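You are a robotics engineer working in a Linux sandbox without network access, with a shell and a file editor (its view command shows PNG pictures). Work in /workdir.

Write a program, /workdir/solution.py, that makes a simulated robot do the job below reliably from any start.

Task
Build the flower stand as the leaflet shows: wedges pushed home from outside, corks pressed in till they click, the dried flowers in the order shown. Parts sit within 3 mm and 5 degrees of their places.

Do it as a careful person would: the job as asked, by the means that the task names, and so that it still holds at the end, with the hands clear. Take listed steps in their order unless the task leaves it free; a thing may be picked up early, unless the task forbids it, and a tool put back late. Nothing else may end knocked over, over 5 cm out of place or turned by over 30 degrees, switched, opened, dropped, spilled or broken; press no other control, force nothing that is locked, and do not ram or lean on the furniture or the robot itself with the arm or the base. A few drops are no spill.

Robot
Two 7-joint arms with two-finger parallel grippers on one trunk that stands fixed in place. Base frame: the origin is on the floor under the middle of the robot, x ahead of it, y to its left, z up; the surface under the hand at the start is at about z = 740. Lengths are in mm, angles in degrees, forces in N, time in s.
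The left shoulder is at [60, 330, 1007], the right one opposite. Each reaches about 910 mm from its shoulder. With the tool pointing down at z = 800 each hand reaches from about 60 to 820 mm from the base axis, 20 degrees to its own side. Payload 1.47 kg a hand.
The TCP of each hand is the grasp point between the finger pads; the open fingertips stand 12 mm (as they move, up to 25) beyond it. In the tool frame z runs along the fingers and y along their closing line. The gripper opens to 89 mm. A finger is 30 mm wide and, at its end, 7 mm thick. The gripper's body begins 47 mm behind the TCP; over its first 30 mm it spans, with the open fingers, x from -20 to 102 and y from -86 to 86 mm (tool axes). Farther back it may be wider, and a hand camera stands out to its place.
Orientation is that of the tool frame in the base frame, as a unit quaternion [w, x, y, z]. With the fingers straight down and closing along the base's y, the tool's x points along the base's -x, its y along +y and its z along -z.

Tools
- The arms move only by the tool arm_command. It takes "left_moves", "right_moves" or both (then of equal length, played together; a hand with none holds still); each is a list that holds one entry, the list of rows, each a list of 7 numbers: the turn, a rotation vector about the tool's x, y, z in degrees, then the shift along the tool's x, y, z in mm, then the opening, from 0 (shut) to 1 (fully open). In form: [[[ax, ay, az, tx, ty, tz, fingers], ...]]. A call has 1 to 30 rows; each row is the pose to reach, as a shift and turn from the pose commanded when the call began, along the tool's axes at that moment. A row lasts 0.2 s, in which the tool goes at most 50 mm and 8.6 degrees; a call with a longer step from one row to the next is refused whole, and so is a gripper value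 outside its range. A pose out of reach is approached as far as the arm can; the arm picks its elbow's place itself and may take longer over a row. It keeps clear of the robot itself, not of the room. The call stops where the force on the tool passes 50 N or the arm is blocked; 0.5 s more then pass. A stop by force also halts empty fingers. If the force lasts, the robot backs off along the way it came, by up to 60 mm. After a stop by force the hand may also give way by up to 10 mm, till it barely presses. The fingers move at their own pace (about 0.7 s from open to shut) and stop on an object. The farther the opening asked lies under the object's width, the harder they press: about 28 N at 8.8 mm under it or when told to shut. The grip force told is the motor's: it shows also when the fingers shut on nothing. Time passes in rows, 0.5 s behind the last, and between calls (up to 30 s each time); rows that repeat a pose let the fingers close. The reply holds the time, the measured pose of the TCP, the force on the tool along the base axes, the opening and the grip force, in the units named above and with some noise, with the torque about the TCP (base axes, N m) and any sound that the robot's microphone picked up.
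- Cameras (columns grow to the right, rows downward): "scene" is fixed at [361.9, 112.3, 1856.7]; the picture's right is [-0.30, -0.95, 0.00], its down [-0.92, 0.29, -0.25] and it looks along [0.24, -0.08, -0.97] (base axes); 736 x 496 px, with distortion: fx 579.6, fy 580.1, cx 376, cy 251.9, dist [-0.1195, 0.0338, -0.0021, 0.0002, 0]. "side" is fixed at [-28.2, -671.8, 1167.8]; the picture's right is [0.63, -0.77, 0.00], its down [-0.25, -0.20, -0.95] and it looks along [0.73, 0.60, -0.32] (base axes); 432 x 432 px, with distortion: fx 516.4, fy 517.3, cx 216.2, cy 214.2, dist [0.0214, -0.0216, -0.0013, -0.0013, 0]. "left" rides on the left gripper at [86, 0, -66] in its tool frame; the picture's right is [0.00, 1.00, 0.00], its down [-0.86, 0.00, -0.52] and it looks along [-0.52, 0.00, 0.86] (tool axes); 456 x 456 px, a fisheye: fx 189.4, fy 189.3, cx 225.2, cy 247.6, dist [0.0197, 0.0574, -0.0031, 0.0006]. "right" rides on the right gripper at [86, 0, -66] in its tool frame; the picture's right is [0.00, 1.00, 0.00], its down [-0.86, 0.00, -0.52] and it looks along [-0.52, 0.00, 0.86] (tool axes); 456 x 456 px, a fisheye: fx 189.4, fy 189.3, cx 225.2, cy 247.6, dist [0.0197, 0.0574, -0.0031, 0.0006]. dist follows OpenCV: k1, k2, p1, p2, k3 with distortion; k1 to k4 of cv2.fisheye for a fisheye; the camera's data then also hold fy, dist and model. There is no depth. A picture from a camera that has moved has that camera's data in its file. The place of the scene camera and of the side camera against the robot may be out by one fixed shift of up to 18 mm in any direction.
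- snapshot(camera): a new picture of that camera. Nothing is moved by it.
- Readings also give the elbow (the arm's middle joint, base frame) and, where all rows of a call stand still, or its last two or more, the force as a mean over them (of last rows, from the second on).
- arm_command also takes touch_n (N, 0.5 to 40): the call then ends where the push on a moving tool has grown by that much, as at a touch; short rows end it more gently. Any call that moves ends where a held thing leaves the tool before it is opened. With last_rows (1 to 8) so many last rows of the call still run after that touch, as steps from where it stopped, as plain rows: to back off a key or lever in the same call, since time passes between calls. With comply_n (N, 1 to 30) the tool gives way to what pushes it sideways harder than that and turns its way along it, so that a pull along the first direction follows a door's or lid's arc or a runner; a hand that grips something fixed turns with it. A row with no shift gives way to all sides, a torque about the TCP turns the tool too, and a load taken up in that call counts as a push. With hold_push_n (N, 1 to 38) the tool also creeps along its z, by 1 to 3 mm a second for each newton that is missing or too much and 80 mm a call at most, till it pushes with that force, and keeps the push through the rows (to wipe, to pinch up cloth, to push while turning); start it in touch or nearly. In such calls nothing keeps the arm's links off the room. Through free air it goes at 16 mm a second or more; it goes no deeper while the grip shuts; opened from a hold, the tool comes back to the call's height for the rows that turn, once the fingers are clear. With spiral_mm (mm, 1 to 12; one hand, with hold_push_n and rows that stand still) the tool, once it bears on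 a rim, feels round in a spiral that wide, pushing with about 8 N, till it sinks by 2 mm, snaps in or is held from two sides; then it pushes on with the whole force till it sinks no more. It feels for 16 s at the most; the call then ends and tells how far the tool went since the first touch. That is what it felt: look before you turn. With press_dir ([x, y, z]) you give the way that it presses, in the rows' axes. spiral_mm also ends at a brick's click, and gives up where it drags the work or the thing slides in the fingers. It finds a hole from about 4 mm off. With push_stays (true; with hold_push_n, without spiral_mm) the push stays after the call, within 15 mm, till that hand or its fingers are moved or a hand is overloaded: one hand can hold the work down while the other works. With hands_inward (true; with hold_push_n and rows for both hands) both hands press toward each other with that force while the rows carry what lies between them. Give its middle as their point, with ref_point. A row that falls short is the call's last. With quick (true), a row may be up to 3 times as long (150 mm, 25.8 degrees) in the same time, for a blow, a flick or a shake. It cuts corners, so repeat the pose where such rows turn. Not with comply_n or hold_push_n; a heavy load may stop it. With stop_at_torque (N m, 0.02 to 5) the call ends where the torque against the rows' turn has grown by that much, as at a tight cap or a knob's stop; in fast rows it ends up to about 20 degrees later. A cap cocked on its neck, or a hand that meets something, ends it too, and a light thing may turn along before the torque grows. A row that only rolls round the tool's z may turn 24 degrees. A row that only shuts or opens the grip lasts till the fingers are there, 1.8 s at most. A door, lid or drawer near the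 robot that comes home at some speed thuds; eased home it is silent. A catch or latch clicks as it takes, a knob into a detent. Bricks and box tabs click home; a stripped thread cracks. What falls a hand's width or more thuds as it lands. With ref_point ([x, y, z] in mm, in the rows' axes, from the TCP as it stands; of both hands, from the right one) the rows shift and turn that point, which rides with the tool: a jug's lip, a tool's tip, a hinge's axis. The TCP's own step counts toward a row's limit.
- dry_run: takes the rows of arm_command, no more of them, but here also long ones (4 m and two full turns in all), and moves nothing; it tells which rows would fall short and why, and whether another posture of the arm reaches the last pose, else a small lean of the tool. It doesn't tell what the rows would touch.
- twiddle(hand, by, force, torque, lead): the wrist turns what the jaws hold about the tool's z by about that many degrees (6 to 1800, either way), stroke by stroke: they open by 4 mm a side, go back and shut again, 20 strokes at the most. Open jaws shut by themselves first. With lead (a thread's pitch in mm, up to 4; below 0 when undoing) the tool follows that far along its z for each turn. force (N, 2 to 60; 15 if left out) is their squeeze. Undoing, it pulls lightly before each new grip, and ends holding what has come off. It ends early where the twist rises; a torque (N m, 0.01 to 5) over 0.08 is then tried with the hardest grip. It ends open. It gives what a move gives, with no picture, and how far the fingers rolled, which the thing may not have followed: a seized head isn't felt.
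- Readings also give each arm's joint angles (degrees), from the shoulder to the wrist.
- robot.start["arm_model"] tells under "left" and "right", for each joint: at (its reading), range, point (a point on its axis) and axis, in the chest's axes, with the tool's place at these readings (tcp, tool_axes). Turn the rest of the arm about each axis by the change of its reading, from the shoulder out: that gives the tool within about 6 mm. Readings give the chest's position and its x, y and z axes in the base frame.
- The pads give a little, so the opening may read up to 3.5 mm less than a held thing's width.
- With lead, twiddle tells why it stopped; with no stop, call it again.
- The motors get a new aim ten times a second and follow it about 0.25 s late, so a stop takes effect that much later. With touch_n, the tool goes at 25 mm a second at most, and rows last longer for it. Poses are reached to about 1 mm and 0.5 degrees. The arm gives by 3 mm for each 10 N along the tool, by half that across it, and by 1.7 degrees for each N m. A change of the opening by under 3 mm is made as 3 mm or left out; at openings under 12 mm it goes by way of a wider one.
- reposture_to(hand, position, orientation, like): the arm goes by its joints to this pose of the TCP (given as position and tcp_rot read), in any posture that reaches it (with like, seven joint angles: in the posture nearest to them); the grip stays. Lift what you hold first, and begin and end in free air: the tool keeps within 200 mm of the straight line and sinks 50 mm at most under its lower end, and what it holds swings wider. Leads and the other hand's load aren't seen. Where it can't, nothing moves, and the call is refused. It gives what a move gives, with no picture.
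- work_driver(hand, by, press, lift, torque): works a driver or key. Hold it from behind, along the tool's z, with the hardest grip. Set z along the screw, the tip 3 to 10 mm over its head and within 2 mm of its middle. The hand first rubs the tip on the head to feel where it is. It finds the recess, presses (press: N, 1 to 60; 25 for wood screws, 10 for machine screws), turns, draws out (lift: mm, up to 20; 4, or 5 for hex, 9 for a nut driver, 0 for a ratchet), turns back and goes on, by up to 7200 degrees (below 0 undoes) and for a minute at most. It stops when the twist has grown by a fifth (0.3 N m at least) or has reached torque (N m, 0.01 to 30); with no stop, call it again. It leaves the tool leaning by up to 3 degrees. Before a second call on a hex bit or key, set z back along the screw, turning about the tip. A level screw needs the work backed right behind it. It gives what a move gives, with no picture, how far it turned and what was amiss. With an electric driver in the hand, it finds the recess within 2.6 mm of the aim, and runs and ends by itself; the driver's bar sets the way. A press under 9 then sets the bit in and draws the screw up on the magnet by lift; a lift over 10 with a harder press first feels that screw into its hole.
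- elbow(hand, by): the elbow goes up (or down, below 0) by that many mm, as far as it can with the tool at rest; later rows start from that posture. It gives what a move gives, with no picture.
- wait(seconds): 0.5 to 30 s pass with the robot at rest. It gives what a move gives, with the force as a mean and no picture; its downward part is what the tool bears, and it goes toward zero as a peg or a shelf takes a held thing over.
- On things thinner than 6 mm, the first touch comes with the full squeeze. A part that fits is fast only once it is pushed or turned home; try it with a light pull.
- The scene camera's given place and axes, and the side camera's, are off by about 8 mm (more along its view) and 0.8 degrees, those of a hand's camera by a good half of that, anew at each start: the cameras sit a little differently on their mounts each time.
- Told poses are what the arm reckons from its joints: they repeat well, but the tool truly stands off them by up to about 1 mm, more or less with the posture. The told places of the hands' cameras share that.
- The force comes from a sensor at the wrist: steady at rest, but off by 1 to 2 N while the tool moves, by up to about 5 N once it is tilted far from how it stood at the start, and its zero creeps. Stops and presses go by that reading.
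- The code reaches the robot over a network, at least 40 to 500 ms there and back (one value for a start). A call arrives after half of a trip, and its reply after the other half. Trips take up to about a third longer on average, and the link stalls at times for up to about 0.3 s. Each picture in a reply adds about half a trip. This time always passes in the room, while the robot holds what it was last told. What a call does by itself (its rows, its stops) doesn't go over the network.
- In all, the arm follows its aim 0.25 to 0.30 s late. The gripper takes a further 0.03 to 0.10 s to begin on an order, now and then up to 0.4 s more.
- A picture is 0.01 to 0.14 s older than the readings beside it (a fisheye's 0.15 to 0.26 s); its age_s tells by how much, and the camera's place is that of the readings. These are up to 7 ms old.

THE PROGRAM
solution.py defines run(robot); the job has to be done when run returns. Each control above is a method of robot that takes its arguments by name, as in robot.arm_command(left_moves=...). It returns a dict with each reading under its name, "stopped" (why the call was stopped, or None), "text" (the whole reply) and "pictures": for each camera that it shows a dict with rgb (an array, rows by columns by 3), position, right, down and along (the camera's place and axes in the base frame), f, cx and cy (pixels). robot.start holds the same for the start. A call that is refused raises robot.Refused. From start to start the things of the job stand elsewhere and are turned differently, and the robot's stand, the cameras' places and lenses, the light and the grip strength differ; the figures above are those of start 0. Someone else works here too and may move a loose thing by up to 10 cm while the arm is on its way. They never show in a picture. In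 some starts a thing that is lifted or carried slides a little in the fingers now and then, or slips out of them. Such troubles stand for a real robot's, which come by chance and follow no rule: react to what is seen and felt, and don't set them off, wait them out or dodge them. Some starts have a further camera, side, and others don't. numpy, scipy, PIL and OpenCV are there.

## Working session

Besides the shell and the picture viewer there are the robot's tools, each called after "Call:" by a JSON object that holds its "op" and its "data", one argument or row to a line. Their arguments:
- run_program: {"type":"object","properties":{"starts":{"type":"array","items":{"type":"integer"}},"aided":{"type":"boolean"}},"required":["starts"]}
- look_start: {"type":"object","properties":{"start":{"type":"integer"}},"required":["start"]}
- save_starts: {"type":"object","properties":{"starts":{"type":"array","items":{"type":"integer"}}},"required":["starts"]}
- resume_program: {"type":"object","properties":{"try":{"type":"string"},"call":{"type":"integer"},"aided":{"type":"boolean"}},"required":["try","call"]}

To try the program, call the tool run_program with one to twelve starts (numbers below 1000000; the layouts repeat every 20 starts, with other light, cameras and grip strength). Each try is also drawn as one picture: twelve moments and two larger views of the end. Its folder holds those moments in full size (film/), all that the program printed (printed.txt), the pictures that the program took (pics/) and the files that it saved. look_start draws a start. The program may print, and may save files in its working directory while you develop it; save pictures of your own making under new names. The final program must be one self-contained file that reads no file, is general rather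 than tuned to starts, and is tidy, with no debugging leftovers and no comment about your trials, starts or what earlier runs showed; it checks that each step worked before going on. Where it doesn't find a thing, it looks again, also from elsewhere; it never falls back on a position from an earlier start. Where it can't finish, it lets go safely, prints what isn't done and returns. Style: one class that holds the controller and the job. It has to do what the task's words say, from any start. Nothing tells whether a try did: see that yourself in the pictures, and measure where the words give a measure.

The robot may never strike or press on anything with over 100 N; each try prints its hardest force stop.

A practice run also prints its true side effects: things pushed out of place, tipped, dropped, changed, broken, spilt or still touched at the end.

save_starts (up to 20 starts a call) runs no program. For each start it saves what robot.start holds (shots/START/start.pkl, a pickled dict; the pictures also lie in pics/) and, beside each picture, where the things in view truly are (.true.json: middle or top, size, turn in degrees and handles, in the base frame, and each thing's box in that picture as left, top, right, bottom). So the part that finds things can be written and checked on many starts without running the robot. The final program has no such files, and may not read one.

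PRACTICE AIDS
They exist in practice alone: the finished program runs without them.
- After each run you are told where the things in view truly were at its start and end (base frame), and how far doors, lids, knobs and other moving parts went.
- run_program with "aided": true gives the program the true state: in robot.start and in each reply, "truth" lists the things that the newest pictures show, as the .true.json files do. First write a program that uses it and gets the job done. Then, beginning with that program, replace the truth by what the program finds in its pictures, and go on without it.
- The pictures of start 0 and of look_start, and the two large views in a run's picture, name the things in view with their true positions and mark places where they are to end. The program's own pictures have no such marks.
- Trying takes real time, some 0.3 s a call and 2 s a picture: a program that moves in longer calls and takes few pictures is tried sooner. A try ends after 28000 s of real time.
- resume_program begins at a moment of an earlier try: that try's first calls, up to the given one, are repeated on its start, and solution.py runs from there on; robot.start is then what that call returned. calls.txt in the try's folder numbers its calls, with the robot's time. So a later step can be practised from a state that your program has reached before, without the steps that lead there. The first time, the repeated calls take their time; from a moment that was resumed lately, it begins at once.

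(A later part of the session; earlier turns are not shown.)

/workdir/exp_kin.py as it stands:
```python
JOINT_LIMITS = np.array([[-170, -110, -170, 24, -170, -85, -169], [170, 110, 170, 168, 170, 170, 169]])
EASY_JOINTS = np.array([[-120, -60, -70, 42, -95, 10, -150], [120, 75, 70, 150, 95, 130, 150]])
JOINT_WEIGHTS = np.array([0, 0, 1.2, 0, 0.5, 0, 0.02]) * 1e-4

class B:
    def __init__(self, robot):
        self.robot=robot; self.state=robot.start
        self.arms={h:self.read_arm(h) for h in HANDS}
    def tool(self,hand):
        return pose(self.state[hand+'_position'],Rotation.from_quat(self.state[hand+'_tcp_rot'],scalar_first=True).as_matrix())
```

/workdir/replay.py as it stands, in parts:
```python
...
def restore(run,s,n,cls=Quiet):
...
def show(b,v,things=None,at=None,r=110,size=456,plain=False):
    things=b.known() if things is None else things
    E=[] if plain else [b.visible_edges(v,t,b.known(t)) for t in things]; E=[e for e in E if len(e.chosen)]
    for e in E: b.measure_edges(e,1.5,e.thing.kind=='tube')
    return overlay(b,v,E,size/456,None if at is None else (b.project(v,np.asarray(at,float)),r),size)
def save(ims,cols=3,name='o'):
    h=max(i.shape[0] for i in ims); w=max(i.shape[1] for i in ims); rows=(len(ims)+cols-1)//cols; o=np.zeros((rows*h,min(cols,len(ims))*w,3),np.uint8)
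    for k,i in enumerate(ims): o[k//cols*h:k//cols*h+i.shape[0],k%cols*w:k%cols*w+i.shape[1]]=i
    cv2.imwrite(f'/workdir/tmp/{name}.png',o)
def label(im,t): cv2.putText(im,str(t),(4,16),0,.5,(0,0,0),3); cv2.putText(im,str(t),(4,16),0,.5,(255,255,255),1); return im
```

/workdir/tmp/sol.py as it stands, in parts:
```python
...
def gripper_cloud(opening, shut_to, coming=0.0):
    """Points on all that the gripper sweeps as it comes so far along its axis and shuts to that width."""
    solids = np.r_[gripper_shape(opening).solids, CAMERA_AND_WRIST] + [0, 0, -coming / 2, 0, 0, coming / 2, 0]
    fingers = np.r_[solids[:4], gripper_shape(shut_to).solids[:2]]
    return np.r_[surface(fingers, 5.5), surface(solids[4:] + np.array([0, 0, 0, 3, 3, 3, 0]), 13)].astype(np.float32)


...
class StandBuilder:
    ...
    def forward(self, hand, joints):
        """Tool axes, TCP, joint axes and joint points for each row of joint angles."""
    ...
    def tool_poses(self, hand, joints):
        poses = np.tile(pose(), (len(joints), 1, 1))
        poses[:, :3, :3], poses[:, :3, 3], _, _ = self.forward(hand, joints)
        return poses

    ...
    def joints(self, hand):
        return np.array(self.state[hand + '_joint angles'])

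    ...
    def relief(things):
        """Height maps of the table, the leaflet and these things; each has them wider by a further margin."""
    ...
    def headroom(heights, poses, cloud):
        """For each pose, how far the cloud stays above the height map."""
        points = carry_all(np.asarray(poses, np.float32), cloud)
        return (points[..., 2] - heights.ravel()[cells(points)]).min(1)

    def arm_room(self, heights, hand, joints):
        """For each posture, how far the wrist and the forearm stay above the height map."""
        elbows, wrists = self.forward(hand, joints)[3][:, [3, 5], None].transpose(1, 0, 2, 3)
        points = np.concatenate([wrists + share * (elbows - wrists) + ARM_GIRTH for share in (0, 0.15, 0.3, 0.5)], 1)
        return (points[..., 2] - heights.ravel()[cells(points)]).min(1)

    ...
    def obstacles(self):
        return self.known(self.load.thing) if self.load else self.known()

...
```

```bash
cd /workdir; ./py tmp/entry.py 8 tube | cut -c1-170; W=200 ./lg.py 8 120 395 670 q
```

```text
22 k32 tube left 3.1 | at look [-0.15 -1.53] turn [-0.5 -0.3 -0. ] at end [-0.24  0.35] | vision rel [-0.72 -2.73] | lean 0 toolY in seat [ 1.  -0.3] 
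22 k35 tube left 69.9 | at look [ 1.89 -0.12] turn [-0.4 -7.1  0.1] at end [-0.44  1.04] | vision rel [-5.53 -2.28] | lean 0 toolY in seat [ 0.3 -1. ] SLID
22 k36 tube left 70.1 | at look [-0.09  0.47] turn [ 0.1 -0.3 -0.2] at end [ 0.12 -0.05] | vision rel [-5.29 -2.21] | lean 7 toolY in seat [ 0.3 -1. ] 
22 k38 tube left 69.0 | at look [-0.48 -0.43] turn [-0.3  0.1  0. ] at end [0.33 0.15] | vision rel [-5.47 -2.27] | lean 7 toolY in seat [ 0.3 -1. ] 
24 k45 tube left 2.9 | at look [1.01 1.21] turn [-0.4 -0.5  0.1] at end [0.01 0.78] | vision rel [1.46 0.92] | lean 15 toolY in seat [-0.  1.] 
24 k50 tube left 0.8 | at look [ 0.5  -0.53] turn [ 0.3 -0.3  0. ] at end [-0.54  0.6 ] | vision rel [-0.17  4.56] | lean 11 toolY in seat [-1.  0.] 
24 k53 tube left 1.2 | at look [-1.99  0.63] turn [ 0.1 -0.3  0.2] at end [1.12 0.32] | vision rel [-0.3   0.69] | lean 45 toolY in seat [0.5 0.9] SLID
26 k43 tube left 67.5 | at look [-0.91  1.04] turn [ 0.5 -0.3  0. ] at end [ 0.59 -0.07] | vision rel [ 7.66 -2.58] | lean 28 toolY in seat [0.3 1. ] 
26 k44 tube left 66.0 | at look [ 1.07 -0.97] turn [-0.2  0.1 -0.4] at end [0.34 0.73] | vision rel [ 8.56 -3.17] | lean 28 toolY in seat [0.3 1. ] 
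26 k46 tube left 59.2 | at look [-0.1   0.49] turn [ 0.1 -2.9 -0.1] at end [0.6  0.68] | vision rel [13.6  -3.13] | lean 28 toolY in seat [0.3 1. ] SLID
28 k43 tube left 65.7 | at look [0.19 0.76] turn [-0.1 -0.2 -0.1] at end [-0.55 -0.05] | vision rel [ 0.27 -8.32] | lean 8 toolY in seat [1. 0.] 
28 k44 tube left 66.0 | at look [-0.8  -0.49] turn [0.3 0.1 0.1] at end [-0.18  0.18] | vision rel [-0.25 -8.33] | lean 8 toolY in seat [1. 0.] 
28 k46 tube left 66.0 | at look [ 0.13 -0.65] turn [0.5 0.  0.3] at end [0.59 0.3 ] | vision rel [-1.   -8.81] | lean 8 toolY in seat [ 1. -0.] 
31 k41 tube left 0.7 | at look [0.1  0.86] turn [-0.2 -0.1 -0. ] at end [-0.43 -0.33] | vision rel [-0.02 -0.55] | lean 60 toolY in seat [1.  0.3] 
31 k44 tube left 68.4 | at look [-1.83  0.03] turn [-0.3 -8.  -0.3] at end [-0.18 -0.04] | vision rel [ 6.31 -1.61] | lean 0 toolY in seat [0.3 1. ] SLID
31 k45 tube left 67.0 | at look [ 0.31 -1.15] turn [ 0.6 -3.1  0.3] at end [0.53 0.11] | vision rel [ 9. -4.] | lean 8 toolY in seat [0.3 1. ] SLID
31 k47 tube left 66.8 | at look [ 1.29 -1.37] turn [-0.   0.5 -0.4] at end [-0.18  0.8 ] | vision rel [ 9.51 -3.26] | lean 12 toolY in seat [0.3 1. ] 
32 k63 tube left 58.5 | at look [0.52 0.17] turn [-0.   0.1  0.3] at end [0.29 1.74] | vision rel [4.86 4.51] | lean 54 toolY in seat [-0.7  0.7] 
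32 k65 tube left 1.1 | at look [0.4  0.78] turn [ 0.3 -0.1  0. ] at end [0.43 0.15] | vision rel [4.82 3.13] | lean 54 toolY in seat [-0.7  0.7] 
32 k68 tube left 2.7 | at look [0.03 0.1 ] turn [ 0.1 -0.3  0.5] at end [ 0.79 -0.54] | vision rel [ 2.78 -1.15] | lean 15 toolY in seat [0. 1.] 
32 k71 tube left 66.3 | at look [-0.32  0.49] turn [ 0.2 -0.4 -0.1] at end [0.1  0.76] | vision rel [ 2.87 -0.82] | lean 0 toolY in seat [-0.  1.] 
32 k72 tube left 2.7 | at look [0.47 0.13] turn [-0.2  0.1 -0.2] at end [ 0.37 -0.32] | vision rel [ 3.14 -1.53] | lean 0 toolY in seat [-0.  1.] 
39 k45 tube left 2.3 | at look [ 0.9  -0.36] turn [ 0.1 -0.3 -0.2] at end [-0.65  0.13] | vision rel [1.01 1.48] | lean 15 toolY in seat [-0.9  0.5] 
39 k48 tube left 2.8 | at look [0.34 0.29] turn [-0.1 -0.2 -0.2] at end [-0.12  0.21] | vision rel [-0.1   1.21] | lean 15 toolY in seat [-0.  1.] 
39 k52 tube left 70.8 | at look [ 0.7  -0.06] turn [-0.1 -0.4  0.2] at end [0.03 0.56] | vision rel [10.49  0.18] | lean 29 toolY in seat [0. 1.] 
39 k53 tube left 66.9 | at look [ 0.68 -0.43] turn [0.  4.5 0.2] at end [-0.45  0.64] | vision rel [ 8.   -0.08] | lean 29 toolY in seat [0. 1.] SLID
39 k54 tube left 67.8 | at look [ 1.62 -0.02] turn [ 0.5 -0.  -2. ] at end [-0.43  0.35] | vision rel [7.02 0.03] | lean 25 toolY in seat [-0.  1.] 
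120 k37 tube left 0.9 | at look [-0.61  1.04] turn [ 0.1 -0.1  0.1] at end [0.77 0.47] | vision rel [ 1.66 -0.63] | lean 58 toolY in seat [ 0. -1.] 
120 k40 tube left 0.7 | at look [-1.54  0.07] turn [ 0.4 -2.5  0.1] at end [ 0.56 -0.01] | vision rel [-1.71  0.55] | lean 15 toolY in seat [-0.3 -1. ] SLID
120 k44 tube left 2.3 | at look [-1.25 -0.05] turn [ 0.  -0.1  0.1] at end [-0.02  1.13] | vision rel [ 0.18 -0.94] | lean 15 toolY in seat [0.5 0.9] 
120 k47 tube left 2.6 | at look [ 0.15 -1.06] turn [-0.2  0.2 -0.2] at end [0.04 0.9 ] | vision rel [ 1.98 -0.61] | lean 0 toolY in seat [0.3 1. ] 
120 k61 tube left 0.8 | at look [-0.52  0.05] turn [0.1 0.1 0. ] at end [ 0.04 -0.12] | vision rel [-0.44 -0.77] | lean 32 toolY in seat [-0. -1.] 
406 k40 slid 0.25 0.39 [-0.3 4.4 -2.1] [0. -1.9 -0.]
 sight 0.65 0.64 SLID moved 0.7 plin 0.83/82 pale 0.77/136 post 0.35/10 post 0.55/35 tube 0.10/22 wedg 0.49/30 tube 0.39/48
 sight plinth (528.8 27.2 751.1) y-71 t0L ERR[-0.2 1.2 0.1 y-0 t0] | tube (538.8 58.0 885.1) y94 t3L ERR[-0.2 3.0 -1.9 y0 t2]
412 lowered tube left 0.7
414 k41 sight 0.68 0.67 moved 1.5 plin 0.81/80 pale 0.79/164 post 0.48/24 post 0.58/41 tube 0.32/32 tube 0.25/23 wedg 0.39/31 wedg 0.46/29
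 sight plinth (529.2 25.8 750.8) y-71 t0L ERR[0.2 -0.2 -0.2 y0 t0] | wedge (511.5 131.7 840.2) y109 t1L ERR[0.5 -1.3 0.2 y0 t1]
 check tube 0.25/-0.86
 SETBACK the tube is not in its seat
430 k42 search tube 14 13 [537.9 49.1 807.7] fill 0.28 edges 0.38 False
 inspect tube (537.9 49.1 807.7) y-123 t3 ERR[-1.1 -1.9 -0.3 y0 t2]
 PLAN tube right seat 1 cost 1.6 grasp 6 [538. 49. 808.]
434 k43 confirm tube edges 0.34 fill 0.72 moved 0.4
 confirm tube (537.4 49.2 807.4) y84 t3 ERR[-1.6 -1.8 -0.6 y0 t2]
444 k44 slid 0.57 0.61 [0.1 -0.4 -0.8] [-0.1 -1.2 0.]
 sight 0.65 0.64 moved 1.4 plin 0.70/94 pale 0.78/142 dark 0.35/37 post 0.47/37 post 0.43/16 tube 0.14/15 wedg 0.02/2 wedg 0.57/62 tube 0.57/62
 sight plinth (529.0 24.4 751.0) y-71 t0L ERR[0.0 -1.6 0.0 y0 t0] | tube (538.2 52.0 886.1) y79 t0 ERR[-0.8 -2.0 -0.9 y0 t-3]
449 lowered tube left 2.3
452 k45 sight 0.63 0.62 moved 1.3 plin 0.74/110 pale 0.75/147 dark 0.35/43 post 0.47/42 post 0.12/5 tube 0.32/38 wedg 0.48/61
 sight plinth (529.5 25.6 750.8) y-71 t0L ERR[0.5 -0.4 -0.2 y0 t0] | wedge (511.0 132.9 840.0) y109 t0L ERR[-1.0 -1.1 0.0 y0 t0]
 check tube 0.32/0.63
 PLAN tube right seat 2 cost 2.3 grasp 0 [458. -357. 786.]
458 k46 confirm tube edges 0.63 fill 0.71 moved 2.9
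 confirm tube (455.1 -357.1 786.0) y-153 t0L ERR[-2.9 -1.1 -0.0 y0 t0]
470 k47 slid 0.36 0.42 [-0.3 -1.5 -1.5] [-0.1 -0.4 0.]
 sight 0.71 0.70 moved 0.6 plin 0.82/132 pale 0.80/144 post 0.51/24 tube 0.29/23 wedg 0.53/31 tube 0.36/58
 sight plinth (529.0 25.3 751.0) y-71 t0L ERR[0.0 -0.7 -0.0 y0 t0] | tube (553.1 10.3 887.3) y-86 t0L ERR[0.1 -2.7 -0.7 y0 t-1]
475 lowered tube left 2.6
478 k48 sight 0.65 0.64 moved 1.2 plin 0.77/131 pale 0.81/168 post 0.56/32 post 0.46/22 tube 0.22/37 tube 0.22/39 tube 0.25/23 wedg 0.19/12 wedg 0.53/32
 sight plinth (528.7 26.5 751.0) y-71 t0L ERR[-0.3 0.5 -0.0 y0 t0] | wedge (511.1 133.4 840.1) y109 t0L ERR[-0.9 -1.6 0.1 y-0 t0]
 check tube 0.22/0.17
 way out tube 297 [3.4] []
 PLAN tube right seat None cost 32.0 grasp 26 loose [779. -112. 752.] park [759. -62. 752.]
484 k49 confirm tube edges 0.54 fill 0.67 moved 1.2
 confirm tube (779.7 -113.1 752.5) y37 t90L ERR[0.7 -1.1 0.5 y0 t0]
525 k50 search tube 114 114 [716.3 -36.1 752.5] fill 0.87 edges 0.64 True
 inspect tube (716.3 -36.1 752.5) y-34 t90L ERR[-0.7 -0.1 0.5 y0 t0]
 PLAN tube right seat None cost 27.9 grasp 22 [716. -36. 752.] park [518. -460. 752.]
533 k51 confirm tube edges 0.66 fill 0.81 moved 1.0
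 confirm tube (716.3 -36.6 752.4) y47 t90L ERR[-0.7 -0.6 0.4 y0 t0]
568 k52 search tube 123 120 [478. -436.3 752.5] fill 0.93 edges 0.78 True
 inspect tube (478.0 -436.3 752.5) y-119 t90L ERR[-1.0 0.7 0.5 y0 t0]
 PLAN tube left seat 0 cost 10.6 grasp 12 [478. -436. 752.]
578 k53 confirm tube edges 0.52 fill 0.31 moved 0.8
 confirm tube (478.5 -437.0 752.5) y-24 t90L ERR[-0.5 0.0 0.5 y0 t-0]
601 k54 slid 0.20 0.32 [0.1 -0.4 -0.6] [-0. -0.9 -0.]
 sight 0.06 0.05 0.11 SLID moved 62.0 plin 0.05/8 pale 0.15/24 dark 0.24/13 tube 0.32/23
 SETBACK the stand is not to be made out
 PLAN tube left seat 0 cost 2.1 grasp 26 [525. 96. 886.]
608 k55 slid 0.23 0.29 [-0.1 -0.2 -0.2] [-0.1 -0.4 0.]
 sight 0.07 0.05 0.13 moved 58.3 plin 0.00/7 pale 0.06/7 dark 0.06/16 tube 0.23/22
 SETBACK the stand is not to be made out
 PLAN tube left seat 0 cost 1.6 grasp 26 [525. 96. 885.]
612 k56 slid 0.22 0.32 [0.1 -0.2 -0.8] [-0. -0.7 -0.]
 sight 0.07 0.06 0.15 moved 77.8 plin 0.12/10 pale 0.08/19 dark 0.08/14 tube 0.22/23
 SETBACK the stand is not to be made out
 PLAN tube left seat 0 cost 1.9 grasp 26 [525. 95. 886.]
615 k57 slid 0.19 0.27 [0.1 -0.5 -0.] [-0. -0.9 0.]
 sight 0.07 0.06 0.24 moved 69.8 plin 0.01/3 pale 0.32/20 dark 0.13/10 tube 0.19/22
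 SETBACK the stand is not to be made out
 PLAN tube left seat 0 cost 2.7 grasp 26 [525. 95. 886.]
619 k58 slid 0.21 0.32 [-0. -0.3 -0.3] [-0.1 -0.7 0.]
 sight 0.07 0.06 0.15 moved 58.6 plin 0.08/3 pale 0.01/5 dark 0.09/18 tube 0.21/22
 SETBACK the stand is not to be made out
 PLAN tube left seat 0 cost 1.9 grasp 26 [525. 96. 886.]
622 k59 slid 0.22 0.33 [0. -0.3 -0.4] [-0.1 -0.8 -0.]
 sight 0.07 0.06 0.32 moved 72.8 plin 0.01/1 pale 0.42/17 dark 0.17/9 post 0.22/4 tube 0.22/22
 sight plinth (555.6 -41.1 751.0) y-84 t0L ERR[-9.4 0.9 -0.0 y-8 t0] | tube (524.7 94.9 886.1) y-71 t0L ERR[-0.3 -0.1 0.1 y0 t-1]
 SETBACK the stand or the load has moved
 PLAN tube left seat 0 cost 5.6 grasp 26 [525. 95. 886.]
634 k60 slid 0.17 0.41 [0.1 2.1 -0.2] [-0.1 -1.7 0.]
 sight 0.19 0.62 SLID moved 8.2 plin 0.81/81 pale 0.83/151 post 0.49/9 post 0.54/41 tube 0.26/39 tube 0.33/27 tube 0.37/18 wedg 0.41/28 wedg 0.01/19 tube 0.41/22
 sight plinth (563.5 -43.3 751.3) y-76 t0L ERR[-1.5 -1.3 0.3 y-0 t0] | tube (566.2 27.8 885.3) y96 t2L ERR[-1.8 -0.2 0.3 y0 t1]
636 k61 slid 0.39 0.40 [0. -0. -0.3] [-0. 0.1 -0.]
 sight 0.59 0.58 moved 0.2 plin 0.65/123 pale 0.80/148 post 0.42/14 post 0.57/40 tube 0.16/39 tube 0.34/31 tube 0.35/21 wedg 0.42/26 wedg 0.03/22 tube 0.39/22
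 sight plinth (563.6 -43.4 751.5) y-76 t0L ERR[-1.4 -1.4 0.5 y-0 t0] | tube (565.8 25.8 887.0) y104 t0L ERR[-2.2 -1.2 -0.0 y0 t-2]
641 lowered tube left 0.8
644 k62 sight 0.60 0.59 moved 1.1 plin 0.77/78 pale 0.82/164 post 0.51/19 post 0.52/39 tube 0.27/38 tube 0.20/21 tube 0.29/39 tube 0.38/24 wedg 0.43/21 wedg 0.04/34
 sight plinth (564.3 -44.3 751.2) y-76 t0L ERR[-0.7 -2.3 0.2 y0 t0] | wedge (555.7 64.6 840.5) y104 t0L ERR[-47.3 -54.4 97.5 y132 t-90]
 check tube 0.20/-0.62
 SETBACK the tube is not in its seat
666 k63 search tube 11 11 [564.6 24.2 808.5] fill 0.52 edges 0.28 False
 inspect tube (565.8 24.2 808.2) y-76 t0 ERR[-1.2 -0.8 0.2 y0 t-1]
 way out cork 1032 [inf inf inf inf inf inf] []
 PLAN cork left seat 0 cost inf grasp 0 [562. -139. 751.]
 SETBACK no way was found to move the cork
```

```bash
cd /workdir; W=200 ./lg.py 8 120 484 603 j | grep -v "search\|slid"; grep -n "pinched\|wedge out" runs/008_start120/log.txt; cat runs/008_start120/printed.txt | tail -5
```

```text
484 #201 r r4 [771.4 -93.5 819.5] l30 J [29 53 -9 72 -23 37 -117] F [-0.7, 1.6, 0.0] w 69.5
#202Lr  k49 confirm tube edges 0.54 fill 0.67 moved 1.2
 confirm tube (779.7 -113.1 752.5) y37 t90L ERR[0.7 -1.1 0.5 y0 t0]
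488 #203 r r13 t3 [800.1 -104.4 767.5] l30 J [26 64 -9 60 -23 37 -118] F [-0.7, 1.5, 0.3] w 69.5
490 #204 r r1 [800.7 -103.9 769.2] l30 J [26 64 -9 60 -23 37 -118] F [0.3, 1.7, 2.9] w 24.4
492 #205 r r5 [800.3 -105.1 811.5] l30 J [25 59 -8 61 -22 40 -120] F [-0.7, 1.5, -0.1] w 24.4
497 #206 r r23 [766.5 -40.8 804.7] l23 J [35 57 -20 68 26 36 9] w 24.4
502 #207 r r22 [743.3 2.7 794.4] l30 J [42 58 -27 72 59 37 119] w 24.4
505 #208 r r7 t3 [744.1 3. 769.] l30 J [40 61 -25 70 60 35 117] w 24.4 TOUCH7
508 #209 r r7 [724.4 -20.1 821.1] l30 J [43 50 -27 81 59 36 115] w 70.3
509 #210 r r4 [723.9 -19.5 895.8] l30 J [44 44 -31 81 53 42 122] w 70.3
511 #211 r repost [706.8 -50.2 905.8] l25 J [24 34 -2 89 16 35 151] w 70.3
#212Lr 514 #213 r r7 [721. -61.8 905.8] l25 J [14 38 6 80 18 44 126] w 70.3
#214Lr 520 #215 r r23 [715.5 -16.7 917.] l12 J [17 49 18 58 -18 64 14] w 70.3
525 #216 r r23 [707.7 12.1 904.8] l25 J [27 58 21 45 -43 77 -93] w 70.3
 inspect tube (716.3 -36.1 752.5) y-34 t90L ERR[-0.7 -0.1 0.5 y0 t0]
 PLAN tube right seat None cost 27.9 grasp 22 [716. -36. 752.] park [518. -460. 752.]
533 #218 r r21 [697.3 -64.6 823.5] l30 J [-10 45 35 96 -8 22 -38] w 33.2
#219Lr  k51 confirm tube edges 0.66 fill 0.81 moved 1.0
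 confirm tube (716.3 -36.6 752.4) y47 t90L ERR[-0.7 -0.6 0.4 y0 t0]
537 #220 r r13 t3 [713.1 -40.4 771.1] l30 J [-4 54 31 88 -10 19 -36] w 33.2
538 #221 r r1 [713.2 -40.7 771.2] l30 J [-3 54 30 88 -10 20 -36] w 24.4
540 #222 r r5 [713. -40.5 816.3] l30 J [-4 49 32 89 -9 24 -36] w 24.4
543 #223 r r8 [714.3 -40.9 991.5] l30 J [-6 36 36 80 -5 44 -34] w 24.4
546 #224 r repost [482.9 -439.2 971.6] l30 J [-41 20 28 92 -1 99 -163] F [0.5, -1.9, 0.1] w 24.4
549 #225 r r9 [481.8 -438.9 796.2] l30 J [-39 33 25 105 -6 75 -162] F [0.3, -2.1, -0.2] w 24.4
551 #226 r r6 t3 [483. -439. 771.3] l30 J [-39 36 24 105 -7 72 -161] F [0.5, -1.9, -0.2] w 23.9 TOUCH6
554 #227 r r7 [509.1 -453.7 823.] l30 J [-38 35 24 95 -6 82 -162] F [0.3, -2.1, 0.0] w 33.6
556 #228 r r4 [508.4 -454.2 898.3] l30 J [-39 30 26 91 -4 91 -162] F [0.6, -1.9, 0.2] w 33.6
557 #229 r repost [488.2 -453.7 912.4] l0 J [-21 -1 5 128 0 53 -136] w 33.6
#230Lr 564 #231 r r24 [528.4 -436.5 906.] l25 J [-4 26 -8 92 -1 87 -12] F [0.1, -1.7, 0.0] w 33.6
#232Lr 568 #233 r r18 [487.5 -485.6 906.2] l25 J [-11 14 -20 111 24 75 39] w 33.6
 inspect tube (478.0 -436.3 752.5) y-119 t90L ERR[-1.0 0.7 0.5 y0 t0]
 PLAN tube left seat 0 cost 10.6 grasp 12 [478. -436. 752.]
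573 #235 r r12 [259.9 -479.5 1080.5] l0 J [-15 -46 -13 135 -10 91 11] w 33.6
577 #236 l repost [390.1 -387.2 823.6] l60 J [94 64 -40 74 -53 16 -75] w 59.6 thud
578 #237 l r3 [391. -386.4 797.8] l60 J [94 67 -40 72 -53 15 -73] w 31.5
#238Ll  k53 confirm tube edges 0.52 fill 0.31 moved 0.8
 confirm tube (478.5 -437.0 752.5) y-24 t90L ERR[-0.5 0.0 0.5 y0 t-0]
582 #239 l r13 t3 [435.8 -413.8 768.8] l60 J [82 78 -33 51 -47 20 -82] w 31.5
584 #240 l r1 [436. -413.6 768.6] l60 J [82 78 -33 51 -47 20 -82] w 24.4
585 #241 l r5 [435.6 -413.7 813.2] l60 J [83 72 -32 56 -48 21 -85] w 24.4
591 #242 l r22 [522. -323. 983.4] l53 J [78 52 -29 61 -28 40 -64] w 23.9
596 #243 l r22 [592.9 -88.1 965.] l33 J [74 50 -47 64 2 71 32] w 23.9
601 #244 l r21 [530.8 80.6 934.7] l30 J [74 53 -66 74 22 98 121] w 23.9
 sight 0.06 0.05 0.11 SLID moved 62.0 plin 0.05/8 pale 0.15/24 dark 0.24/13 tube 0.32/23
 SETBACK the stand is not to be made out
 PLAN tube left seat 0 cost 2.1 grasp 26 [525. 96. 886.]
231: 245.3 wedge out 16.5 0
248: 267.1 pinched 30.0
281: 288.1 wedge out 16.4 0
298: 307.6 pinched 30.0
Not done: cork, lavender, billy button, globe amaranth, bunny tail, sign (debug time limit).
t 686.0 setbacks 9
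```

```bash
cd /workdir; cat > tmp/a.py <<'E'
from replay import *
ims=[]
for n in (48,49,50,52,53,54,60):
    b,V,k=restore(8,120,n)
    print(n,k['tag'],[(t['name'][:9],np.round(t['centre']).astype(int).tolist(),t['yaw'],t['tilt']) for v in V[-1:] for t in v.truth if t['name'] in('stand plinth','wedge','parts tray')])
    if n>50 or n==48: ims.append(label(show(b,V[-1],plain=True),n))
save(ims,3)
E
./py tmp/a.py
```

```text
48 sight [('stand pli', [529, 26, 751], -71.0, 0), ('wedge', [582, -69, 840], -71.0, 0), ('wedge', [512, 135, 840], 109.0, 0)]
49 confirm [('stand pli', [529, 26, 751], -71.0, 0), ('wedge', [582, -69, 840], -71.0, 0), ('wedge', [512, 135, 840], 109.0, 0)]
50 inspect [('stand pli', [529, 26, 751], -71.0, 0), ('wedge', [582, -69, 840], -71.0, 0), ('wedge', [512, 135, 840], 109.0, 0)]
52 inspect [('stand pli', [529, 26, 751], -71.0, 0), ('wedge', [582, -69, 840], -71.0, 0), ('wedge', [512, 135, 840], 109.0, 0)]
53 confirm [('stand pli', [565, -42, 751], -76.0, 0), ('wedge', [610, -148, 840], -76.0, 0), ('wedge', [603, 119, 743], -28.0, 90)]
54 sight [('stand pli', [565, -42, 751], -76.0, 0), ('wedge', [610, -148, 840], -76.0, 0), ('wedge', [603, 119, 743], -28.0, 90)]
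60 sight [('stand pli', [565, -42, 751], -76.0, 0), ('wedge', [610, -148, 840], -76.0, 0), ('wedge', [603, 119, 743], -28.0, 90)]
```

View /workdir/tmp/o.png

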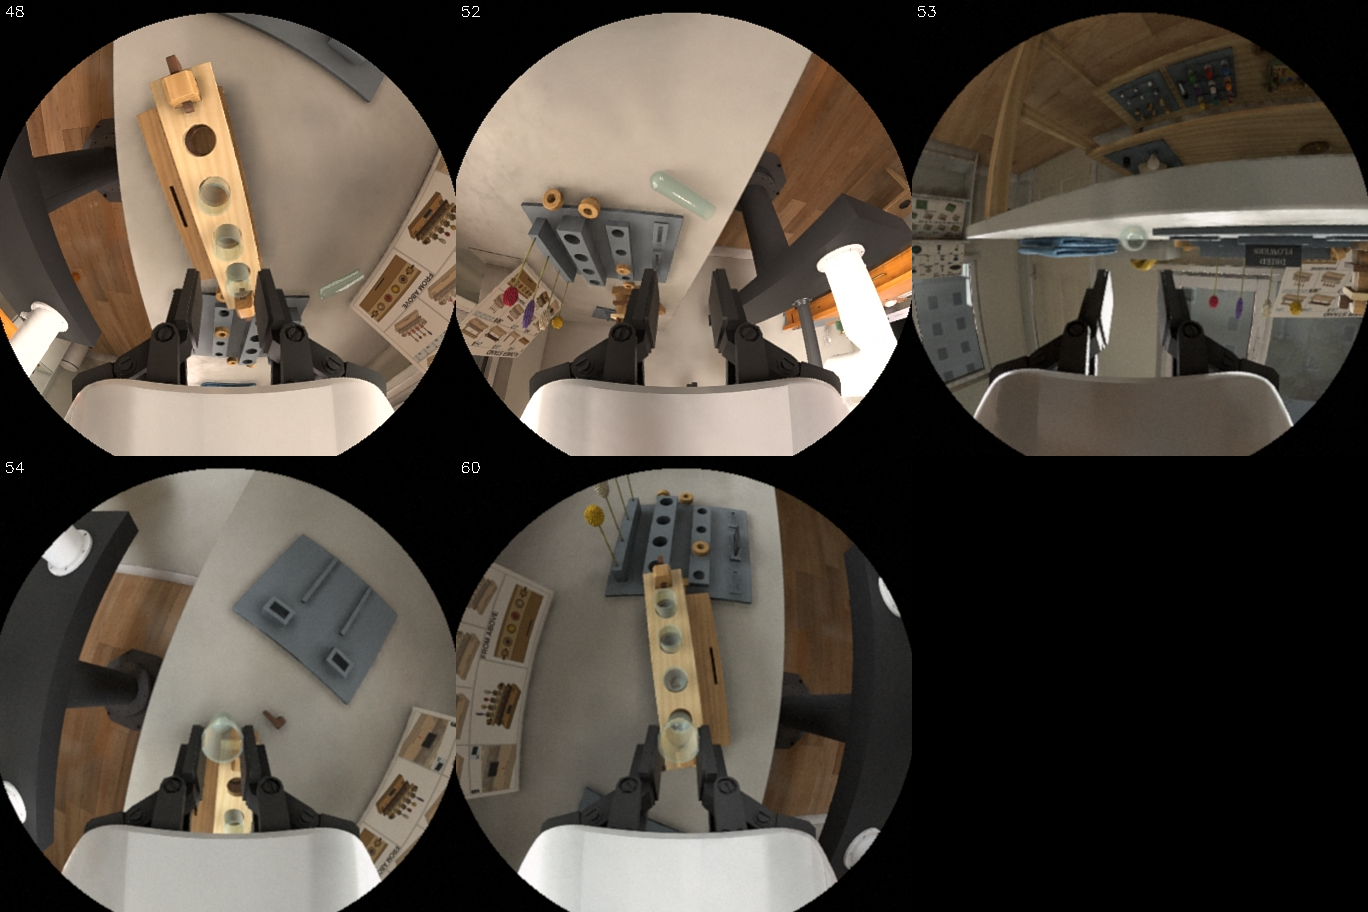

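```bash
cd /workdir; grep -h -B2 "pinched" runs/008_start*/log.txt | grep "rows1 \|pinched" | sed 's/J \[[^]]*\]//' | tr -s ' ' | paste - - | cut -c1-150; grep -n "thud\|crash\|snap" runs/008_start*/log.txt | sed 's/runs\/008_start//; s/\/log.txt:[0-9]*://; s/J \[[^]]*\]//' | tr -s ' '| cut -c1-140
```

```text
 264.4 #110 r rows1 [580.8 -73.8 868.4] lean 0 F [-0.6, -0.1, 0.6] w 30.0 	 267.1 pinched 30.0
 305.0 #130 r rows1 [509.2 137.4 868.5] lean 0 F [-0.8, 0.0, -0.2] w 30.0 	 307.6 pinched 30.0
 264.6 #104 r rows1 [ 546.4 -144.2 868.7] lean 0 F [0.0, 0.0, 0.2] w 30.0 	 267.4 pinched 30.0
 305.7 #122 r rows1 [506.8 74.9 869.3] lean 0 F [-0.1, 0.1, 0.4] w 30.0 	 308.5 pinched 30.0
 354.5 #146 r rows1 [469.2 195.6 868.2] lean 15 F [-0.2, 0.0, -0.2] w 30.0 	 357.1 pinched 30.0
 443.9 #182 l rows1 [589.1 8. 869.8] lean 1 F [0.3, -1.3, 2.0] w 34.0 	 446.3 pinched 34.0
 457.1 #187 l rows1 [587.7 10.3 868.5] lean 0 F [0.0, -0.2, -0.1] w 30.0 	 459.4 pinched 30.0
 608.6 #253 r rows1 [614.9 19.4 868.8] lean 15 F [0.3, -0.9, 0.8] w 29.5 	 610.8 pinched 29.5
 245.2 #111 l rows1 [498.6 130.8 869.1] lean 0 F [0.2, 0.7, -0.1] w 29.9 	 247.4 pinched 29.9
 483.4 #199 l rows1 [567.3 -79.8 866.5] lean 30 F [-0.7, 0.1, -0.8] w 29.9 	 485.9 pinched 29.9
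 289.0 #121 l rows1 [480.9 165.2 869.1] lean 0 F [-0.3, 0.7, 0.5] w 29.6 	 291.7 pinched 29.6
 426.2 #176 l rows1 [631.1 1.5 868.9] lean 0 F [-0.2, 0.5, -0.4] w 30.0 	 428.6 pinched 30.0
 250.9 #111 r rows1 [597.8 -20.1 868.5] lean 0 F [0.3, -0.1, -0.2] w 30.0 	 253.1 pinched 30.0
 290.5 #131 r rows1 [492.9 176. 869.5] lean 0 F [0.1, 0.2, -0.6] w 30.0 	 292.8 pinched 30.0
 509.5 #217 l rows1 [566.1 36. 869.9] lean 1 F [0.7, 2.5, 0.3] w 34.0 	 511.8 pinched 34.0
 522.0 #222 l rows1 [566.5 34.7 869. ] lean 0 F [0.0, 0.1, 0.4] w 30.0 	 524.4 pinched 30.0
 710.3 #301 r rows1 [ 597.9 -185.5 867.5] lean 15 F [0.0, 0.6, 0.5] w 29.6 	 712.7 pinched 29.6
 277.9 #128 r rows1 [481.8 153.5 869.4] lean 0 F [-0.8, 0.2, 0.4] w 30.0 	 280.4 pinched 30.0
 257.5 #115 r rows1 [480.5 -22.7 869.6] lean 0 F [0.1, -0.4, -0.4] w 35.1 	 259.8 pinched 35.1
 270.1 #120 r rows1 [481. -21.7 870. ] lean 0 F [-0.1, 0.1, -0.2] w 29.9 	 272.6 pinched 29.9
 502.0 #208 l rows1 [519.2 197.3 866. ] lean 30 F [0.4, 0.3, -0.6] w 29.9 	 504.3 pinched 29.9
120 576.6 #236 l repost [ 390.1 -387.2 823.6] lean 60 F [0.4, 1.3, 0.3] w 59.6 thud
22 438.7 #160 r rows7 [528.7 -50.8 985. ] lean 7 F [-0.1, 0.0, 0.4] w 34.8 crash
25 212.7 #101 r repost [423.5 22.7 934.7] lean 82 F [0.0, -0.3, 0.2] w 0.0 stopped (right hand): the held thing left the tool; the commanded
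25 216.1 #102 r repost [ 259.8 -479.8 1079.6] lean 0 F [0.0, 0.1, 0.2] w 0.0 thud, thud
28 573.1 #220 l rows7 [566.5 65.5 985.5] lean 8 F [-0.2, 0.2, -0.3] w 34.3 thud
30 341.6 #128 r rows7 [453.9 29.4 836.3] lean 5 F [-0.5, 0.4, -0.3] w 24.1 thud, thud
30 556.7 #204 r rows7 [440.6 -93.7 825.3] lean 12 F [-0.3, 0.1, -0.5] w 16.5 thud
31 522.5 #216 r rows7 [561.7 47. 983.8] lean 11 F [0.3, -0.2, -0.6] w 34.4 crash, thud
37 360.5 #167 r rows7 [446. -34.3 825.3] lean 0 F [-0.7, -0.3, 0.2] w 14.1 thud
```

```bash
cd /workdir; cat > tmp/a.py <<'E'
from replay import *
b,V,k=restore(8,120,52)
print(b.joints('left'),b.tool('left')[:3,3])
j0=b.joints('left'); j1=np.array([94,64,-40,74,-53,16,-75.])
J=np.linspace(j0,j1,41); P=b.tool_poses('left',J)
h=b.relief(b.obstacles())[-1]; cloud=gripper_cloud(89,32)
r=b.headroom(h,P,cloud); a=b.arm_room(h,'left',J)
for p,x,y in list(zip(P,r,a))[::3]: print(p[:3,3].round(),p[:3,2].round(2),round(float(x)),round(y))
f,t,ax,pts=b.forward('left',J[-1:]); print(pts[0].round())
E
./py tmp/a.py; grep -n "reposture" -A6 exp_kin.py | head -40
```

```text
[-26.  -45.1  -7.1 135.4  -4.5  89.5   3.9] [ 260.5  480.3 1077.6]
[ 260.  481. 1078.] [ 0.   -0.01 -1.  ] 1053 1233
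[ 314.  492. 1080.] [ 0.01  0.05 -1.  ] 382 1243
[ 374.  492. 1077.] [ 0.03  0.12 -0.99] 311 1248
[ 437.  479. 1071.] [ 0.06  0.19 -0.98] 302 531
[ 501.  450. 1061.] [ 0.11  0.26 -0.96] 291 494
[ 562.  405. 1049.] [ 0.19  0.32 -0.93] 270 473
[ 615.  343. 1035.] [ 0.28  0.37 -0.89] 245 440
[ 657.  264. 1019.] [ 0.4   0.38 -0.83] 219 418
[ 683.  170. 1000.] [ 0.52  0.36 -0.77] 218 272
[688.  65. 978.] [ 0.64  0.3  -0.71] 144 256
[668. -48. 953.] [ 0.75  0.19 -0.64] 70 310
[ 620. -162.  922.] [ 0.82  0.03 -0.58] 61 271
[ 543. -268.  884.] [ 0.83 -0.15 -0.53] 68 248
[ 439. -358.  838.] [ 0.79 -0.35 -0.5 ] 64 922
[[  60.  330. 1007.]
 [  60.  330. 1007.]
 [  42.   67. 1135.]
 [  74.   47. 1099.]
 [ 254. -221.  961.]
 [ 254. -221.  961.]
 [ 284. -320.  895.]]
```

```bash
cd /workdir; W=200 ./lg.py 8 24 425 460 | grep -v "search\|slid"; W=200 ./lg.py 8 39 245 273 | grep -v "search\|slid"; W=200 ./lg.py 8 32 495 525 | grep -v "search\|slid"; ls runs/007_start0 runs/006_start0; grep -il "pull" runs/00[67]*/log.txt runs/00[67]*/printed.txt exp_phys.py
```

```text
426 #176 r r7 [600. -10.4 924.] l0 w 16.0
#177Lr  k38 sight 0.78 0.78 moved 1.1 plin 0.80/69 pale 0.85/133 post 0.55/31 wedg 0.41/32
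 sight plinth (516.5 94.5 751.3) y-59 t0L ERR[-0.5 0.5 0.3 y-0 t0] | wedge (590.4 5.7 841.1) y-59 t1L ERR[-0.6 1.7 1.1 y-0 t1]
 check wedg 0.41/0.38
430 #178 r repost [259.8 -479.8 1080.] l0 w 16.0
435 #179 l r23 [588.3 8.1 909.3] l0 w 59.6
#180Ll  k39 sight 0.64 0.64 moved 1.0 plin 0.52/84 pale 0.78/231 dark 0.50/58 post 0.48/62 post 0.53/36 wedg 0.38/19 wedg 0.51/62
 sight plinth (517.4 94.7 751.1) y-59 t0L ERR[0.4 0.7 0.1 y-0 t0] | wedge (592.0 5.0 841.0) y-59 t0L ERR[1.0 1.0 1.0 y-0 t0]
 check wedg 0.51/0.52
438 #181 l r10 t4 [589.2 8.4 868.9] l0 w 59.6
444 #182 l r1 [589.1 8. 869.8] l1 F [0.3, -1.3, 2.0] w 34.0
446 #183 l r7 [588.5 8.8 929.2] l0 w 58.0
 pinched 34.0
 SETBACK the wedge is not home
448 #184 l r5 [589.6 8.3 909.3] l0 w 58.0
#185Ll  k40 sight 0.63 0.62 moved 2.6 plin 0.52/86 pale 0.78/231 dark 0.53/60 post 0.43/61 post 0.51/35 wedg 0.30/18 wedg 0.46/70
 sight plinth (515.8 96.8 751.0) y-59 t0L ERR[0.8 -0.2 0.0 y-0 t0] | wedge (589.6 8.5 840.9) y-59 t0L ERR[0.6 0.5 0.9 y-0 t0]
 check wedg 0.46/0.59
451 #186 l r10 t4 [587.8 10.8 868.6] l0 w 58.0
457 #187 l r1 [587.7 10.3 868.5] l0 w 30.0
459 #188 l r7 [587.7 9.5 928.5] l0 w 58.0
 pinched 30.0
#189Ll  k41 sight 0.67 0.66 moved 0.3 plin 0.67/124 pale 0.78/209 dark 0.45/49 post 0.50/62 post 0.50/35 wedg 0.33/19 wedg 0.58/71
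 sight plinth (515.9 96.7 751.3) y-59 t0L ERR[0.9 -0.3 0.3 y-0 t0] | wedge (586.5 14.1 840.5) y-59 t1L ERR[0.5 0.1 0.5 y-0 t1]
 check wedg 0.58/0.19
249 #112 r r18 [481.3 -23.6 909.5] l0 w 58.3
#113Lr  k24 sight 0.61 0.60 moved 0.5 plin 0.47/94 pale 0.76/235 dark 0.36/64 post 0.55/41 post 0.43/69 wedg 0.55/62
 sight plinth (475.6 90.1 751.6) y-97 t0L ERR[-0.4 0.1 0.6 y0 t0] | wedge (480.4 -26.6 841.4) y-97 t0L ERR[0.4 0.4 1.4 y0 t0]
 check wedg 0.55/0.29
252 #114 r r10 t4 [480.5 -22.3 869.5] l0 w 58.3
258 #115 r r1 [480.5 -22.7 869.6] l0 w 35.1
260 #116 r r7 [480.3 -22.1 929.4] l0 w 58.0
 pinched 35.1
 SETBACK the wedge is not home
262 #117 r r5 [479.7 -22.8 909.] l0 w 58.0
#118Lr  k25 sight 0.60 0.59 moved 1.2 plin 0.45/88 pale 0.77/230 dark 0.41/59 post 0.54/37 post 0.42/61 wedg 0.46/71
 sight plinth (476.0 91.3 751.5) y-97 t0L ERR[0.0 0.3 0.5 y0 t0] | wedge (480.9 -23.8 841.3) y-97 t0L ERR[-0.1 0.2 1.3 y0 t0]
 check wedg 0.46/0.30
264 #119 r r9 t4 [481.1 -21.6 869.7] l0 w 58.0
270 #120 r r1 [481. -21.7 870.] l0 w 29.9
273 #121 r r7 [481.1 -22. 930.4] l0 w 58.0
 pinched 29.9
#122Lr  k26 sight 0.61 0.60 moved 0.4 plin 0.46/69 pale 0.75/213 dark 0.44/50 post 0.53/36 post 0.40/64 wedg 0.52/68
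 sight plinth (475.8 91.6 751.5) y-97 t0L ERR[-0.2 0.6 0.5 y0 t0] | wedge (481.3 -17.0 840.8) y-96 t0L ERR[0.3 -0.0 0.8 y-0 t0]
 check wedg 0.52/-0.10
 way out wedge 3785 [2.6] []
 PLAN wedge right seat None cost 28.3 grasp 68 loose [451. -167. 743.] park [433. -168. 740.]
496 #212 l r7 [563.4 56.9 923.5] l0 w 16.0
#213Ll  k39 sight 0.78 0.77 moved 0.8 plin 0.81/71 pale 0.83/145 post 0.49/40 wedg 0.52/33
 sight plinth (561.7 -76.4 751.1) y-83 t0L ERR[0.7 0.6 0.1 y-0 t0] | wedge (566.2 38.8 840.8) y97 t1L ERR[0.2 -1.2 0.8 y0 t1]
 check wedg 0.52/0.30
501 #214 l r18 [566.9 35.3 909.] l0 w 58.0
#215Ll  k40 sight 0.66 0.65 moved 0.7 plin 0.71/94 pale 0.74/233 dark 0.43/68 post 0.58/42 post 0.49/70 wedg 0.56/66
 sight plinth (561.6 -77.0 751.3) y-83 t0L ERR[0.6 -0.0 0.3 y-0 t0] | wedge (566.3 39.4 840.9) y97 t1L ERR[0.3 -0.6 0.9 y-0 t1]
 check wedg 0.56/0.35
504 #216 l r9 t4 [566.3 36.1 868.7] l0 w 58.0
510 #217 l r1 [566.1 36. 869.9] l1 F [0.7, 2.5, 0.3] w 34.0
512 #218 l r7 [566.3 36.4 929.2] l0 w 58.0
 pinched 34.0
 SETBACK the wedge is not home
514 #219 l r5 [565.3 35.2 909.6] l0 w 58.0
#220Ll  k41 sight 0.66 0.65 moved 1.6 plin 0.68/91 pale 0.76/230 dark 0.43/60 post 0.57/39 post 0.50/67 wedg 0.52/71
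 sight plinth (562.1 -78.6 751.4) y-83 t0L ERR[0.1 -0.6 0.4 y1 t0] | wedge (566.6 36.8 841.1) y97 t0L ERR[0.6 -0.2 1.1 y-0 t0]
 check wedg 0.52/0.33
516 #221 l r10 t4 [566.6 34.6 869.] l1 w 58.0
522 #222 l r1 [566.5 34.7 869.] l0 w 30.0
524 #223 l r7 [566.1 34.9 928.5] l1 w 58.0
 pinched 30.0
#224Ll  k42 sight 0.68 0.67 moved 0.4 plin 0.78/124 pale 0.76/206 dark 0.37/49 post 0.58/36 post 0.53/63 wedg 0.49/74
 sight plinth (561.9 -78.2 751.4) y-83 t0L ERR[-0.1 -0.2 0.4 y1 t0] | wedge (567.4 30.5 840.8) y97 t0L ERR[0.4 0.5 0.8 y-0 t0]
 check wedg 0.49/-0.01
 way out wedge 3836 [3.3] []
 PLAN wedge right seat None cost 43.7 grasp 68 loose [446. -489. 743.] park [449. -72. 743.]
runs/006_start0:
calls.txt
film
film.png
log.txt
pics
printed.txt
shots.pkl
solution.py

runs/007_start0:
calls.txt
film
film.png
log.txt
pics
printed.txt
shots.pkl
solution.py
runs/006_start0/log.txt
runs/006_start20/log.txt
runs/006_start40/log.txt
runs/007_start0/log.txt
runs/007_start100/log.txt
runs/007_start20/log.txt
runs/007_start40/log.txt
runs/007_start60/log.txt
runs/007_start80/log.txt
exp_phys.py
```

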